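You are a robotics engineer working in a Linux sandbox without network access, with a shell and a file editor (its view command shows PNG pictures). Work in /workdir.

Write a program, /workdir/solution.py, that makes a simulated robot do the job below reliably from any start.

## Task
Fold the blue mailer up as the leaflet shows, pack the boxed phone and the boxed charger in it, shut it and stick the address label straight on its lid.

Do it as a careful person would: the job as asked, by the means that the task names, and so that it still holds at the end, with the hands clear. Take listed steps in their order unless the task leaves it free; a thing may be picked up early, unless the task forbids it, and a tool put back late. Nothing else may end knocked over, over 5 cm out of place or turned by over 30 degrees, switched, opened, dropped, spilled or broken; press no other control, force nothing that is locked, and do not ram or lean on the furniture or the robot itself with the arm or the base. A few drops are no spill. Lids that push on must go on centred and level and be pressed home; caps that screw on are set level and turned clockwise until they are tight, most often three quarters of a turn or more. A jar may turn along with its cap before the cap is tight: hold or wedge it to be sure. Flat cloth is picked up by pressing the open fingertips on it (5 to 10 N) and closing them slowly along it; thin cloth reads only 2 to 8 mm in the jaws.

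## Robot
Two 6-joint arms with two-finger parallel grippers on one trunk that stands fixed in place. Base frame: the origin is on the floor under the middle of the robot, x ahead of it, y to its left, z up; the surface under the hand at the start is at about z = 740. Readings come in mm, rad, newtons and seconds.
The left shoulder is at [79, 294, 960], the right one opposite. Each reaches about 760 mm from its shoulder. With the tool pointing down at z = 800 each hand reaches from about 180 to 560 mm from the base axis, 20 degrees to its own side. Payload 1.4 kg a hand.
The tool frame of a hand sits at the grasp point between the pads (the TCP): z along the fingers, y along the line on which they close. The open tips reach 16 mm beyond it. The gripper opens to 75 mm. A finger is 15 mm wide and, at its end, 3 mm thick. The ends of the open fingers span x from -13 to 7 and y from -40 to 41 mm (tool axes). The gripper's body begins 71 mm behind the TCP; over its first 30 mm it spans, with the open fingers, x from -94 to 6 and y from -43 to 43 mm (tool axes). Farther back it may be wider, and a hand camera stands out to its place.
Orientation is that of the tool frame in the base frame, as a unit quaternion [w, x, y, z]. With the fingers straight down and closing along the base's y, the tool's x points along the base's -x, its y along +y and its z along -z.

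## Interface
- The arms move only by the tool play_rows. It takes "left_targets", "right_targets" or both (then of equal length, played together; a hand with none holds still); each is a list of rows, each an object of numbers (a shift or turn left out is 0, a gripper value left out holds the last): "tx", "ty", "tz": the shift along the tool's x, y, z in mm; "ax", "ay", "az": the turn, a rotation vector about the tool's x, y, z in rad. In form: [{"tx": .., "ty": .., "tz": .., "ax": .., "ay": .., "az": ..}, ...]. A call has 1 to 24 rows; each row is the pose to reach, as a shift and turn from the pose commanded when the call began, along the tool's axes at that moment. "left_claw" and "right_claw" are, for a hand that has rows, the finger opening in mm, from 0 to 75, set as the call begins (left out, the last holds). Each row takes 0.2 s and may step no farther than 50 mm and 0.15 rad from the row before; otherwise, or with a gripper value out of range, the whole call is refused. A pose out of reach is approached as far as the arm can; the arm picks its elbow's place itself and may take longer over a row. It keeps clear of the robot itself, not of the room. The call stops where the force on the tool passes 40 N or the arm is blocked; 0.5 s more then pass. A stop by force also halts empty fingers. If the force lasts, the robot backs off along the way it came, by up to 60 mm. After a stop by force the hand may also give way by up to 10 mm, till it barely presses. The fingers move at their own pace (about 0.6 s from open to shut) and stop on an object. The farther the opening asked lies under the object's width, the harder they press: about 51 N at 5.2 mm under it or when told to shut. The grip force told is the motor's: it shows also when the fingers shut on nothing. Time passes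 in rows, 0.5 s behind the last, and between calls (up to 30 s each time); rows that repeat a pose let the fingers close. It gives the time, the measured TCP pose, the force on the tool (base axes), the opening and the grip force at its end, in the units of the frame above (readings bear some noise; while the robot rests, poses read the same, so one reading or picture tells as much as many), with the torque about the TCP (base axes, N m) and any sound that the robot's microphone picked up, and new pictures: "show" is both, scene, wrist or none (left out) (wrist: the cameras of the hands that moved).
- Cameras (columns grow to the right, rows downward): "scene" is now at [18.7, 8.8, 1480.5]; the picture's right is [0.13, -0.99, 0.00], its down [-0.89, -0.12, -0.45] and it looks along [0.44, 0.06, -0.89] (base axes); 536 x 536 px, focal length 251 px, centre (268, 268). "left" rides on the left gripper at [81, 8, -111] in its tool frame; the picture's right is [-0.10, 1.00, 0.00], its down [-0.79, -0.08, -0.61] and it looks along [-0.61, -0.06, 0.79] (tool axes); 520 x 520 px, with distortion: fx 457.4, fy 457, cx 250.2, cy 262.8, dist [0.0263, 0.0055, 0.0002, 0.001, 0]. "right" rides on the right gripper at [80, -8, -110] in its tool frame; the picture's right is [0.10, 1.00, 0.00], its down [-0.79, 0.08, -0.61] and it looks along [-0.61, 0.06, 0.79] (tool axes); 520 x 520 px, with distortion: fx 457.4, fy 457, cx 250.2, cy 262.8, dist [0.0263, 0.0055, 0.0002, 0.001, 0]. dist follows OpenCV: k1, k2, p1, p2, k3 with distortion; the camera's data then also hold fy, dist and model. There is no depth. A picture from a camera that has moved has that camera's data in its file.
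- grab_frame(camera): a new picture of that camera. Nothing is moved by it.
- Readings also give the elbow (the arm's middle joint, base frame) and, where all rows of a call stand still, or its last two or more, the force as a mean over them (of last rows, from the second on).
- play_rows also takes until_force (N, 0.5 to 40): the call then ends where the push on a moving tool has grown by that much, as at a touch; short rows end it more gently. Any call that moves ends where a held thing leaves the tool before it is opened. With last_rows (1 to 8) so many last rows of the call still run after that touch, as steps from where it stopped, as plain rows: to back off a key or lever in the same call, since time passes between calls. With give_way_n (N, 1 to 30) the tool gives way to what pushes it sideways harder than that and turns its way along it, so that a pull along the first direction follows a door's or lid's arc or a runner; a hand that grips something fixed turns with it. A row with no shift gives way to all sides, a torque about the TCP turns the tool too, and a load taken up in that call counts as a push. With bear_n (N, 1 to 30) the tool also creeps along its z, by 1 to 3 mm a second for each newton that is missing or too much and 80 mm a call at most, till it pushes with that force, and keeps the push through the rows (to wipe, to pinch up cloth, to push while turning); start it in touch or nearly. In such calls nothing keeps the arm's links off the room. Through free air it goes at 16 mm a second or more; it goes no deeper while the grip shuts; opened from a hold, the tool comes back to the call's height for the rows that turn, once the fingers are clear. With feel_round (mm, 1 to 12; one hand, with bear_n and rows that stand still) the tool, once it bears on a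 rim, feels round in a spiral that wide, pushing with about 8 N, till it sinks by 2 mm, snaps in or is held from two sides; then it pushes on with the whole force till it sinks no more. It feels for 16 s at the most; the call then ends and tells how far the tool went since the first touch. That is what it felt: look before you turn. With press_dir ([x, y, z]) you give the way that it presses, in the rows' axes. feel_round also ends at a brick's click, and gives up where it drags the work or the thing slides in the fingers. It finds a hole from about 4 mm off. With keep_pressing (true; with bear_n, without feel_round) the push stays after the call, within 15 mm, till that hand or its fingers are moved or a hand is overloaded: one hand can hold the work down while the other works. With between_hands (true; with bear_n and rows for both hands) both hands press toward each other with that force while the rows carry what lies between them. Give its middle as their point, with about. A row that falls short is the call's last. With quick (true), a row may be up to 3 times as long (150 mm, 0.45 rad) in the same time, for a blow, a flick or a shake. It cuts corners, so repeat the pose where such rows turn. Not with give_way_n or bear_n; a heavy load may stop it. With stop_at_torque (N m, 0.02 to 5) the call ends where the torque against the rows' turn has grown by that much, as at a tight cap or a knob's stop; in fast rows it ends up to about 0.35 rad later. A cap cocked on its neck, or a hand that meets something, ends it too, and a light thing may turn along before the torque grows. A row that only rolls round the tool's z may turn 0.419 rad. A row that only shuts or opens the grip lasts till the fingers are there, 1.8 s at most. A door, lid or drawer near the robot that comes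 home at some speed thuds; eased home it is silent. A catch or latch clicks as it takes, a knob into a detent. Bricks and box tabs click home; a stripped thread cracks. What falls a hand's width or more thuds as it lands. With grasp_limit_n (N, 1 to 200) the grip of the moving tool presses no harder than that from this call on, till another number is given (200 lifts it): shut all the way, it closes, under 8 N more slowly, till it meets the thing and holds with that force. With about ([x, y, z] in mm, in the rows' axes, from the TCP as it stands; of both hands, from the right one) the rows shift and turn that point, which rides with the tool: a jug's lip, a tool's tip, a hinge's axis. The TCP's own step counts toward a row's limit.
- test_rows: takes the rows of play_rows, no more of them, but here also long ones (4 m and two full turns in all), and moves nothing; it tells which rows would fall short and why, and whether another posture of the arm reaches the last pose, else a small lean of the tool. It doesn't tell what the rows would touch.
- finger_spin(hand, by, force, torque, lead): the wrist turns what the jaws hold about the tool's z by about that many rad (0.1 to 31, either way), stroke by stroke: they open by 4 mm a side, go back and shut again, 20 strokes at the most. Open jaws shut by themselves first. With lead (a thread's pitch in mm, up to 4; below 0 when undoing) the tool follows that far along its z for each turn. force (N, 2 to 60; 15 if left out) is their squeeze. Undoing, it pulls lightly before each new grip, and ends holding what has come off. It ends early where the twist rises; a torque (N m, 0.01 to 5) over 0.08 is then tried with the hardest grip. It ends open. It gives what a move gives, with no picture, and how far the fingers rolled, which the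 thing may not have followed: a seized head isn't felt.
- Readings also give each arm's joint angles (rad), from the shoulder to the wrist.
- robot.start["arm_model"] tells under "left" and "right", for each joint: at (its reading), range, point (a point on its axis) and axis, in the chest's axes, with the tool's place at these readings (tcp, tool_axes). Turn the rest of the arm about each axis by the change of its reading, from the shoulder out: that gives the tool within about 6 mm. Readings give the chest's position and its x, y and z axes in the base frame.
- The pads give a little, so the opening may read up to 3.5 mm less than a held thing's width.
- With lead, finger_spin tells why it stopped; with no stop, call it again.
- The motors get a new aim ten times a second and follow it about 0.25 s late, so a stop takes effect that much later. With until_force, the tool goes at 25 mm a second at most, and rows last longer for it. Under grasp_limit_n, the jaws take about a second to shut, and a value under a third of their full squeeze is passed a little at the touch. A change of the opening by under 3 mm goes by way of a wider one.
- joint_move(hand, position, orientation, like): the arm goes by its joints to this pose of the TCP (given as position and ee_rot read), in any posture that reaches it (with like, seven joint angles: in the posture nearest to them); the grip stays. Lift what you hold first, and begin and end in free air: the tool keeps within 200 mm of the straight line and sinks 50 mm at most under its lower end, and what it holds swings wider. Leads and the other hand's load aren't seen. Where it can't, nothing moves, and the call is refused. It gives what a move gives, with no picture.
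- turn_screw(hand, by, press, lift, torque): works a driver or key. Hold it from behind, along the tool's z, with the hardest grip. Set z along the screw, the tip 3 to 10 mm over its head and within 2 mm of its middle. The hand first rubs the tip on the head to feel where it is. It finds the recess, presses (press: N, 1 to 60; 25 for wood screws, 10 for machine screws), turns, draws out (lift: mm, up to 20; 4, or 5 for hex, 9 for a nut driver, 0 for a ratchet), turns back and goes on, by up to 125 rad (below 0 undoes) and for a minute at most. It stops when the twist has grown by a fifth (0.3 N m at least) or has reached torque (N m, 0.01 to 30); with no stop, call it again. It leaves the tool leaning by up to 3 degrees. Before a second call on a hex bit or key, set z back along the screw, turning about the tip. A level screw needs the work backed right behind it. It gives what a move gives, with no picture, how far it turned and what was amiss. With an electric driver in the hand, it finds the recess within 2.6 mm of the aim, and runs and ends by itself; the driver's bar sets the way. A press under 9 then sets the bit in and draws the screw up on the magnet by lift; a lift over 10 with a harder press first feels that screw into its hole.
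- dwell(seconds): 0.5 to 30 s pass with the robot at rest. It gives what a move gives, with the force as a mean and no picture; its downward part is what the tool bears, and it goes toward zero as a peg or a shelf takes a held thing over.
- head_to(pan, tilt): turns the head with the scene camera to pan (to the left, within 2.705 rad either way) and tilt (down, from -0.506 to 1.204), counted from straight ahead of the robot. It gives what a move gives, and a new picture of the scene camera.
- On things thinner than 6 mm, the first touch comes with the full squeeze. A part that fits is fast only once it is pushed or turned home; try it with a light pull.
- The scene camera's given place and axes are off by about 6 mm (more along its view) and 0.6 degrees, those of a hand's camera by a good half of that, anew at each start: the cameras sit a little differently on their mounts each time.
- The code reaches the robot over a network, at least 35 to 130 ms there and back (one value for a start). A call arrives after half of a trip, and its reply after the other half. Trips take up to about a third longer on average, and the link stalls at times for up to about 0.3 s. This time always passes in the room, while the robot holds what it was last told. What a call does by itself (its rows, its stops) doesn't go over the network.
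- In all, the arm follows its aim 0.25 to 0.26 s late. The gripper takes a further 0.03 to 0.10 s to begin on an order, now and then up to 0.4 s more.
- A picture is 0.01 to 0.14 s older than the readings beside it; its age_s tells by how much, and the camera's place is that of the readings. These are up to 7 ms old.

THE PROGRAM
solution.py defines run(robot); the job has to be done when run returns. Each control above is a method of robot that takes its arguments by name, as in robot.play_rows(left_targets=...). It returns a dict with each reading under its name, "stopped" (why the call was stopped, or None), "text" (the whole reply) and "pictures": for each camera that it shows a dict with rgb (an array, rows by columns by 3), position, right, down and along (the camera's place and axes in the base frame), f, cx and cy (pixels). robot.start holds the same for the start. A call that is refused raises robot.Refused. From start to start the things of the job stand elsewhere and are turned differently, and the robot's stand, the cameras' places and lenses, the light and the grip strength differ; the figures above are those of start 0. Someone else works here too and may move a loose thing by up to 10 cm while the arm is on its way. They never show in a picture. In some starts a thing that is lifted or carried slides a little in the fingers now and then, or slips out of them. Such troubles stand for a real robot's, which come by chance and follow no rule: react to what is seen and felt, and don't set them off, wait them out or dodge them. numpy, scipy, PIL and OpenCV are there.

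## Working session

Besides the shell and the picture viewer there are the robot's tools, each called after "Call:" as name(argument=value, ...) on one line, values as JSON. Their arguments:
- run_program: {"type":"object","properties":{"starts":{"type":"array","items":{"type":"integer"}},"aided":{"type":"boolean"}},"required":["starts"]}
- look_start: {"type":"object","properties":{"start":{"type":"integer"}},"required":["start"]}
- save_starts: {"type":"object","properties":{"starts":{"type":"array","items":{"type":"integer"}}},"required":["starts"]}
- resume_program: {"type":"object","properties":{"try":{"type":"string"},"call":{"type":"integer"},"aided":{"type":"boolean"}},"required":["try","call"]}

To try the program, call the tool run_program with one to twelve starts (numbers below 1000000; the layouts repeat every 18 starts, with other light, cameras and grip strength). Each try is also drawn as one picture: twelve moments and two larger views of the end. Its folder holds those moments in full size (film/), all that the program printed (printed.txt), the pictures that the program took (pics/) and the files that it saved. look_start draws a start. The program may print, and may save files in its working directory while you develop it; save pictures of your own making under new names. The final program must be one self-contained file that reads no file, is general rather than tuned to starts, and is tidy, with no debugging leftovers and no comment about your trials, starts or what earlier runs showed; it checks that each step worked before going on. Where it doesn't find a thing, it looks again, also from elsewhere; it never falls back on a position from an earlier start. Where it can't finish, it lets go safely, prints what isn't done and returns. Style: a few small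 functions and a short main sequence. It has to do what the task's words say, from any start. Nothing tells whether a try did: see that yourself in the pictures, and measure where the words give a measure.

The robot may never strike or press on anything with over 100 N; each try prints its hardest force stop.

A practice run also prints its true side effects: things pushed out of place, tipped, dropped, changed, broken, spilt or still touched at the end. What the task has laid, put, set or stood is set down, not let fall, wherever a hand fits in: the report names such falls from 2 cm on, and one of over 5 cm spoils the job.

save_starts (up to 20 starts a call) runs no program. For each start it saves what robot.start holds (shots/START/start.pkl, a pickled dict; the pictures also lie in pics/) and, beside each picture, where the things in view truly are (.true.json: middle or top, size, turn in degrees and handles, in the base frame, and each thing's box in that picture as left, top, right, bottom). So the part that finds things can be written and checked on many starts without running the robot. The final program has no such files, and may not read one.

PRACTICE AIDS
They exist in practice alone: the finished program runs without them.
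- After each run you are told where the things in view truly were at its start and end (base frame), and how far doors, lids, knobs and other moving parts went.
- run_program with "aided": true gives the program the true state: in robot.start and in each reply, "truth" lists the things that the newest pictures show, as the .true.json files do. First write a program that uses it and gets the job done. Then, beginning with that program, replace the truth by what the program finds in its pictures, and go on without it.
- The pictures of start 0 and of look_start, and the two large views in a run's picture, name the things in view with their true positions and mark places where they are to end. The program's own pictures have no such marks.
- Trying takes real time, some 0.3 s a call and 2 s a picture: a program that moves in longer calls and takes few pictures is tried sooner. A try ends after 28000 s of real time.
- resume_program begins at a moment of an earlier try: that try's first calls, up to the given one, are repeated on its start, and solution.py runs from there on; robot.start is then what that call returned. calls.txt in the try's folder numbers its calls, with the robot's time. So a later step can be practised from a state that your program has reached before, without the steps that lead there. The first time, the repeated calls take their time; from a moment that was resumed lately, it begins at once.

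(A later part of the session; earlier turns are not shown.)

View /workdir/v/s0.png

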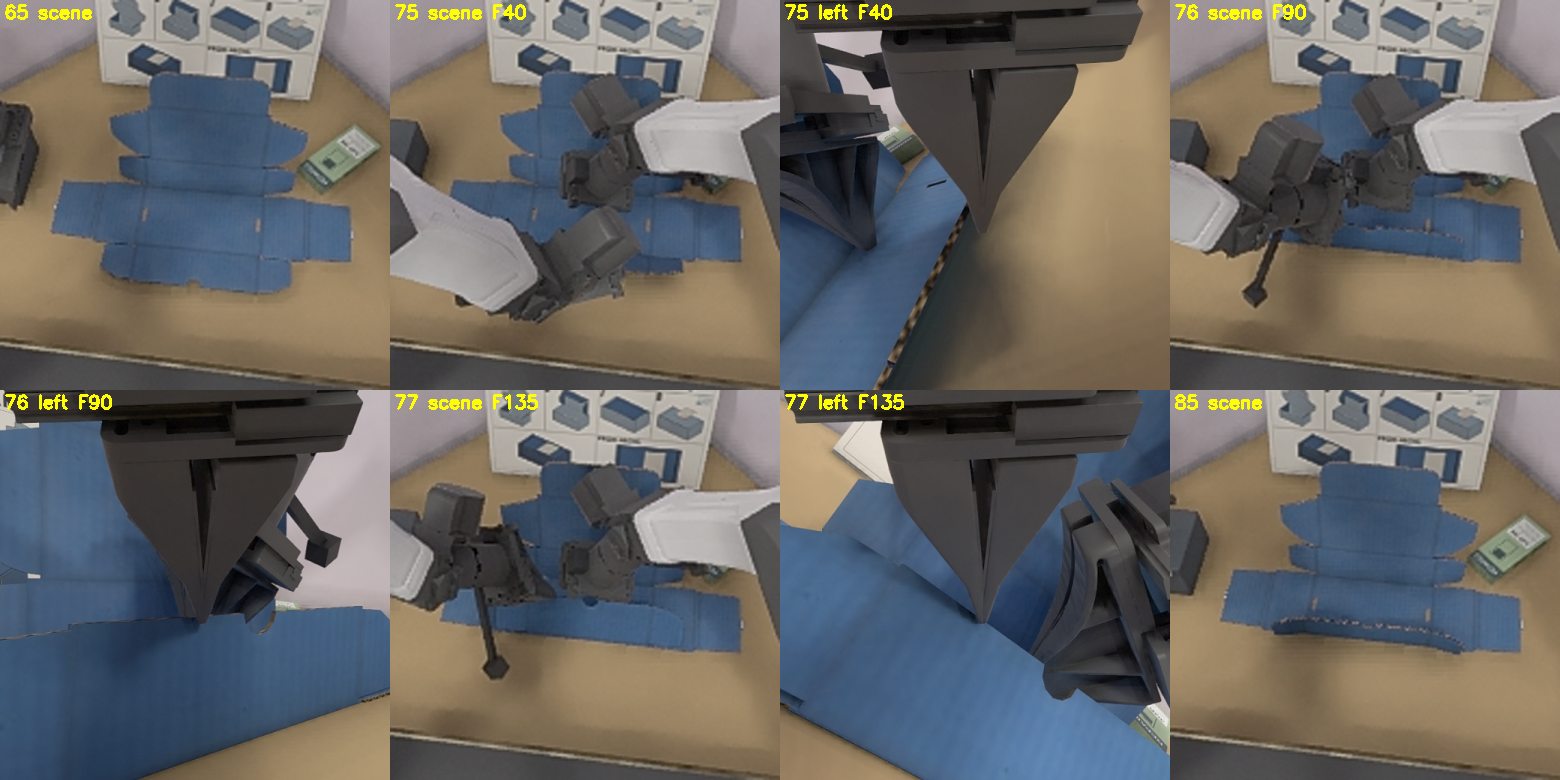

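```bash
cd /workdir; ls; ls dev; cat solution.py
```

```text
dev
pics
runs
shots
solution.py
start0
v
__pycache__
box.py
cal.pkl
clr.py
clr2.py
ctl.py
errm.py
exp.py
fitfk.py
fits.pkl
geo.py
kin.py
last.sh
lay.py
mkcal.py
opt.py
plan.py
raw.py
servo.py
st.py
sweep_back.py
t.py
t2.py
tmpl.py
vis0.py
import sys; sys.path.insert(0,'/workdir/dev')
from st import *
def run(robot):
    x=X.load(robot,'043_start0/state_front.pkl'); w=H(x,1); h=H(x,1,True); locate(x)
    T=at([5,-30,3],tilt(100,-6,-22)); h.over(frame(p=[-15,0,0])@T,0,high=80); h.go(up(T,8),step=12,settle=1); h.go([up(T,-1),(T,[0,0,-20])],step=4,tag='pin'); x.keep('pin')
    ear(x,1,-1); ear(x,1,1); w.park(); x.keep('ears')
    x.sheet()
```

```bash
cd /workdir/dev; cat kin.py ctl.py box.py
```

```text
import numpy as np
from scipy.spatial.transform import Rotation as Rot

SIDE = {'left': 1, 'right': -1}
Q_MIN = np.array([-2.583, -1.535, 0.035, -1.535, 0.035, -2.059])
Q_MAX = np.array([3.019, 2.059, 3.054, 1.535, 3.106, 2.059])
FLANGE = np.array([[0., 0, 1], [0, 1, 0], [-1, 0, 0]])
DOWN = np.diag([-1., 1, -1])


def rx(a):
    c, s = np.cos(a), np.sin(a)
    return np.array([[1, 0, 0], [0, c, -s], [0, s, c]])


def ry(a):
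    c, s = np.cos(a), np.sin(a)
    return np.array([[c, 0, s], [0, 1, 0], [-s, 0, c]])


def rz(a):
    c, s = np.cos(a), np.sin(a)
    return np.array([[c, -s, 0], [s, c, 0], [0, 0, 1]])


def frame(R=np.eye(3), p=(0, 0, 0)):
    T = np.eye(4)
    T[:3, :3], T[:3, 3] = R, p
    return T


def inv(T):
    return frame(T[:3, :3].T, -T[:3, :3].T @ T[:3, 3])


def apply(T, p):
    return np.asarray(p, float) @ T[:3, :3].T + T[:3, 3]


def twist(v):
    return frame(Rot.from_rotvec(v[3:]).as_matrix(), v[:3])


def untwist(T):
    return np.r_[T[:3, 3], Rot.from_matrix(T[:3, :3]).as_rotvec()]


def chain(hand, q):
    """Joint points, joint axes and the tool frame at joint angles q."""
    s = SIDE[hand]
    p0 = np.array([60., 300 * s, 960])
    R0 = rz(-s * q[0])
    p1 = p0 + R0 @ [20, 0, 0]
    p2 = p1 + R0 @ ry(q[1]) @ [0, 0, 264]
    p3 = p2 + R0 @ ry(q[1] + q[2] - np.pi / 2) @ [245, 0, 60]
    R3 = R0 @ ry(q[1] + q[2] + q[3] - np.pi / 2)
    p4 = p3 + R3 @ [74, 0, 0]
    R4 = R3 @ rz(s * (q[4] - np.pi / 2))
    R5 = R4 @ rx(-s * q[5])
    axes = np.array([[0, 0, -s], R0[:, 1], R0[:, 1], R0[:, 1], s * R3[:, 2], -s * R4[:, 0]])
    return np.array([p0, p1, p2, p3, p4, p4]), axes, frame(R5 @ FLANGE, p4 + R5 @ [166.3, 0, -44])


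def fk(hand, q):
    return chain(hand, q)[2]


def jacobian(hand, q):
    points, axes, T = chain(hand, q)
    return np.vstack([np.cross(axes, T[:3, 3] - points).T, axes.T])


def ik(hand, T):
    """Joint angles for a tool frame, or None where the arm is too short."""
    s = SIDE[hand]
    w = apply(T, [-44, 0, -166.3]) - [60, 300 * s, 960]
    turn = np.arctan2(w[1], w[0])
    M = rz(-turn) @ T[:3, :3] @ FLANGE.T
    yaw, pitch = np.arcsin(M[1, 0]), np.arctan2(-M[2, 0], M[0, 0])
    if pitch < -np.pi / 2:
        pitch += 2 * np.pi
    N = rz(-yaw) @ ry(-pitch) @ M
    u, v = np.hypot(w[0], w[1]) - 20 - 74 * np.cos(pitch), w[2] + 74 * np.sin(pitch)
    fore, d = np.hypot(245, 60), np.hypot(u, v)
    c = (d * d - 264 ** 2 - fore ** 2) / (2 * 264 * fore)
    if abs(c) > 1:
        return None
    bend = np.arccos(c)
    q1 = np.arctan2(u, v) - np.arctan2(fore * np.sin(bend), 264 + fore * c)
    q2 = bend + np.arctan2(60, 245)
    return np.array([-s * turn, q1, q2, pitch + np.pi / 2 - q1 - q2, np.pi / 2 + s * yaw, -s * np.arctan2(N[2, 1], N[1, 1])])


def margin(hand, T):
    """How far (rad) the nearest joint is from its limit at this tool frame; below 0 if out of reach."""
    q = ik(hand, T)
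    return -1. if q is None else min((q - Q_MIN).min(), (Q_MAX - q).min(), q[2] - 0.4)


def blend(A, B, t):
    turn = Rot.from_matrix(A[:3, :3].T @ B[:3, :3]).as_rotvec()
    return frame(A[:3, :3] @ Rot.from_rotvec(turn * t).as_matrix(), A[:3, 3] + t * (B[:3, 3] - A[:3, 3]))


def gap(A, B):
    d = untwist(inv(A) @ B)
    return np.linalg.norm(d[:3]), np.linalg.norm(d[3:])
from kin import *

STIFF = np.array([80, 80, 80, 10, 10, 10]) * 1e3       # N mm / rad
DRAG = np.array([6, 16, 11, 7, 3, 8]) * 1e-3           # joint friction as a lag, rad
HOME_Q = np.array([.4, .6, 1.5, 1., 1.57, 0])
# joint zeros, flex under gravity, gain errors, backlash, arm mount, camera mount
ARM_SPREAD = np.r_[.015, .02, .02, .03, .03, .05, 0, 2e-3, 4e-3, .015, .01, .01, np.full(6, .01), np.full(6, 2e-3),
                   1, 1, 1, .01, .015, .005, 4, 4, 4, .005, .005, .005]


def sag(hand, q):
    """Torque (N m) of the arm's own weight about each joint."""
    points, axes, T = chain(hand, q)
    spots = [(points[1] + points[2]) / 2, (points[2] + points[3]) / 2, (points[3] + points[4]) / 2, apply(T, [-35, 0, -115])]
    out = np.zeros(6)
    for spot, mass, n in zip(spots, (1.4, 1., .5, .9), (2, 3, 4, 6)):
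        arm = spot - points[:n]
        out[:n] += mass * 9.81e-3 * (axes[:n, 1] * arm[:, 0] - axes[:n, 0] * arm[:, 1])
    return out


def true_tool(hand, q, way, e):
    """Where the tool is at motor angles q, by the error model e."""
    base = frame(p=[60, 300 * SIDE[hand], 960])
    bent = q + e[:6] + e[6:12] * sag(hand, q) + e[12:18] * (q - HOME_Q) + e[18:24] * way
    return base @ twist(e[24:30]) @ inv(base) @ fk(hand, bent)


def read_tool(reply, hand):
    return frame(Rot.from_quat(np.array(reply[hand + '_ee_rot'])[[1, 2, 3, 0]]).as_matrix(), reply[hand + '_position'])


class Arm:
    def __init__(self, hand, reply):
        self.hand = hand
        self.err = np.zeros(len(ARM_SPREAD))
        self.aim = read_tool(reply, hand)
        self.way = np.zeros(6)
        self.load = np.zeros(6)
        self.wrench = np.zeros(6)
        self.read(reply)
        self.goal_q = self.q
        self.goal = self.pose

    def read(self, reply):
        self.q = ik(self.hand, read_tool(reply, self.hand))
        self.width = reply[self.hand + '_width']

    @property
    def pose(self):
        return true_tool(self.hand, self.q, self.way, self.err)

    @property
    def lag(self):
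        return ik(self.hand, self.aim) - self.q

    def motors(self, T):
        q = ik(self.hand, T)
        for _ in range(3):
            q = q + ik(self.hand, T) - ik(self.hand, true_tool(self.hand, q, self.way, self.err))
        return q

    def push(self):
        """Force (N) that the fingertips exert, from how far the joints lag."""
        J = jacobian(self.hand, self.q)
        arm = self.pose[:3, :3] @ [0, 0, 16]
        J = J[:3] + np.cross(J[3:].T, arm).T
        w = 1 / (STIFF * DRAG)
        return np.linalg.lstsq(J.T * w[:, None], STIFF * (self.lag - .7 * DRAG * self.way) * w, rcond=None)[0]

    def command(self, T, force):
        q = self.motors(T)
        self.way = np.clip(self.way + (q - self.goal_q) / 1.5e-3, -1, 1)
        J = jacobian(self.hand, q)
        torque = J.T @ np.r_[force[:3], np.cross(T[:3, :3] @ [0, 0, 16], force[:3]) + (force[3:] if len(force) > 3 else 0)]
        self.goal, self.goal_q, self.wrench = T, q, force
        shift, turn = gap(fk(self.hand, q), fk(self.hand, q + torque / STIFF))
        give = torque / STIFF / max(1, shift / 92, turn / .3)
        return fk(self.hand, np.clip(q + DRAG * self.way + give, Q_MIN + .02, Q_MAX - .02))

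    def mend(self):
        """The aim that takes out what the joints still miss of their goal."""
        miss = self.goal_q - self.q
        back = (miss * self.way < 0) & (np.abs(miss) > 2e-3)
        step = miss * np.where((miss * self.way > 0) | back, 1, 0) + np.where(back, -1.6 * DRAG * self.way, 0)
        self.way = np.where(back, -self.way, self.way)
        return fk(self.hand, ik(self.hand, self.aim) + step)


def lean(yaw, to=0., tilt=0.):
    """Fingers down with the camera looking toward yaw, then tilted to point toward `to` (degrees)."""
    yaw, to, tilt = np.radians([yaw, to, tilt])
    return rz(to) @ ry(-tilt) @ rz(yaw - to) @ DOWN


def at(point, R, finger=0.):
    """The tool frame that puts the fingertips, or the tip `finger` mm along y, on a point."""
    return frame(R, np.asarray(point, float) - R @ [0, finger, 16])


class Rig:
    def __init__(self, robot):
        self.robot = robot
        self.reply = robot.start
        self.arms = {hand: Arm(hand, robot.start) for hand in SIDE}

    def play(self, aims, **options):
        rows = {hand + '_targets': [dict(zip(('tx', 'ty', 'tz', 'ax', 'ay', 'az'), map(float, untwist(inv(self.arms[hand].aim) @ T))))
                                    for T in path] for hand, path in aims.items()}
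        self.reply = self.robot.play_rows(**rows, **options)
        for hand, path in aims.items():
            self.arms[hand].aim = path[-1]
        for arm in self.arms.values():
            arm.read(self.reply)
        if 'out of reach' in self.reply['text']:
            raise RuntimeError('out of reach')
        if 'now the measured' in self.reply['text']:
            for hand, arm in self.arms.items():
                arm.aim, arm.goal, arm.goal_q, arm.wrench = read_tool(self.reply, hand), arm.pose, arm.q, np.zeros(6)

    def move(self, paths, step=25., claw=None, settle=0, hold=0, show='none', **options):
        """Take the hands through their lists of (true tool frame, wrench), side by side."""
        paths = {hand: [(self.arms[hand].goal, self.arms[hand].wrench)] + path for hand, path in paths.items()}
        aims = {hand: [] for hand in paths}
        last = {hand: self.arms[hand].aim for hand in paths}
        for k in range(max(map(len, paths.values())) - 1):
            legs = {hand: (path[min(k, len(path) - 1)], path[min(k + 1, len(path) - 1)]) for hand, path in paths.items()}
            n = int(np.ceil(max(1, *(max(gap(A, B)[0] / step, gap(A, B)[1] / min(.11, step / 100), np.linalg.norm((g - f)[:3]) / 7)
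                                     for (A, f), (B, g) in legs.values()))))
            for t in np.arange(1, n + 1) / n:
                new = {hand: self.arms[hand].command(blend(A, B, t), f + (g - f) * t) for hand, ((A, f), (B, g)) in legs.items()}
                m = int(np.ceil(max(1, *(max(d / 45, a / .14) for d, a in (gap(last[hand], new[hand]) for hand in new)))))
                for hand in new:
                    aims[hand] += [blend(last[hand], new[hand], (i + 1) / m) for i in range(m)]
                last = new
        for hand in aims:
            aims[hand] += [last[hand]] * hold
        count = len(next(iter(aims.values())))
        claws = {hand + '_claw': float(width) for hand, width in (claw or {}).items()}
        for k in range(0, count, 24):
            self.play({hand: path[k:k + 24] for hand, path in aims.items()}, show=show if k + 24 >= count and not settle else 'none', **claws, **options)
            claws = {}
        for k in range(settle):
            self.play({hand: [self.arms[hand].mend()] for hand in paths}, show=show if k == settle - 1 else 'none')
from kin import *

UP = np.array([0, 0, 1.])
# panel: parent, a point on its crease, the way it runs from there, its outline on the flat blank
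PANELS = {'base': (None, (0, 0), (1, 0), [(-51.6, -93.2), (51.6, -93.2), (51.6, 93.2), (-51.6, 93.2)]),
          'front': ('base', (-51.6, 0), (-1, 0), [(-51.6, -90), (-51.6, 90), (-114.6, 90), (-114.6, -90)]),
          'back': ('base', (51.6, 0), (1, 0), [(51.6, -90), (114.2, -90), (114.2, 90), (51.6, 90)]),
          'lid': ('back', (114.2, 0), (1, 0), [(114.2, -82.5), (215, -82.5), (215, 82.5), (114.2, 82.5)]),
          'tuck': ('lid', (215, 0), (1, 0), [(215, -77.3), (251, -77.3), (261, -74.3), (268, -67.3), (271, -57),
                                             (271, 57), (268, 67.3), (261, 74.3), (251, 77.3), (215, 77.3)])}
for s in (1, -1):
    for name, parent, y, outline in (
            ('front ear', 'front', 90, [(-112.8, 90), (-55, 90), (-54.5, 132), (-58, 137), (-98, 137), (-111.5, 112)]),
            ('back ear', 'back', 90, [(55, 90), (112.8, 90), (111.5, 112), (98, 137), (58, 137), (54.5, 132)]),
            ('wing', 'lid', 82.5, [(116, 82.5), (207.2, 82.5), (188.3, 136), (158, 136), (139.5, 124), (127.3, 110.5), (120.3, 97)]),
            ('outer', 'base', 93.2, [(-51.6, 93.2), (51.6, 93.2), (53, 156.3), (-53, 156.3)]),
            ('top', ('outer', s), 156.3, [(-48.4, 156.3), (48.4, 156.3), (48.2, 163), (-48.2, 163)]),
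            ('inner', ('top', s), 163, [(-48.2, 163), (48.2, 163), (46, 223.3), (-46, 223.3)])):
        PANELS[name, s] = (parent, (0, y * s), (0, s), [(a, b * s) for a, b in outline][::s])


def folded(angles):
    """The frame that carries each panel's points from the flat blank to where they are at these angles (degrees)."""
    frames = {None: np.eye(4)}
    for name, (parent, point, out, _) in PANELS.items():
        R = Rot.from_rotvec(np.cross([*out, 0], UP) * np.radians(angles.get(name, 0))).as_matrix()
        pivot = np.array([*point, 1.5])
        frames[name] = frames[parent] @ frame(R, pivot - R @ pivot)
    return frames
```

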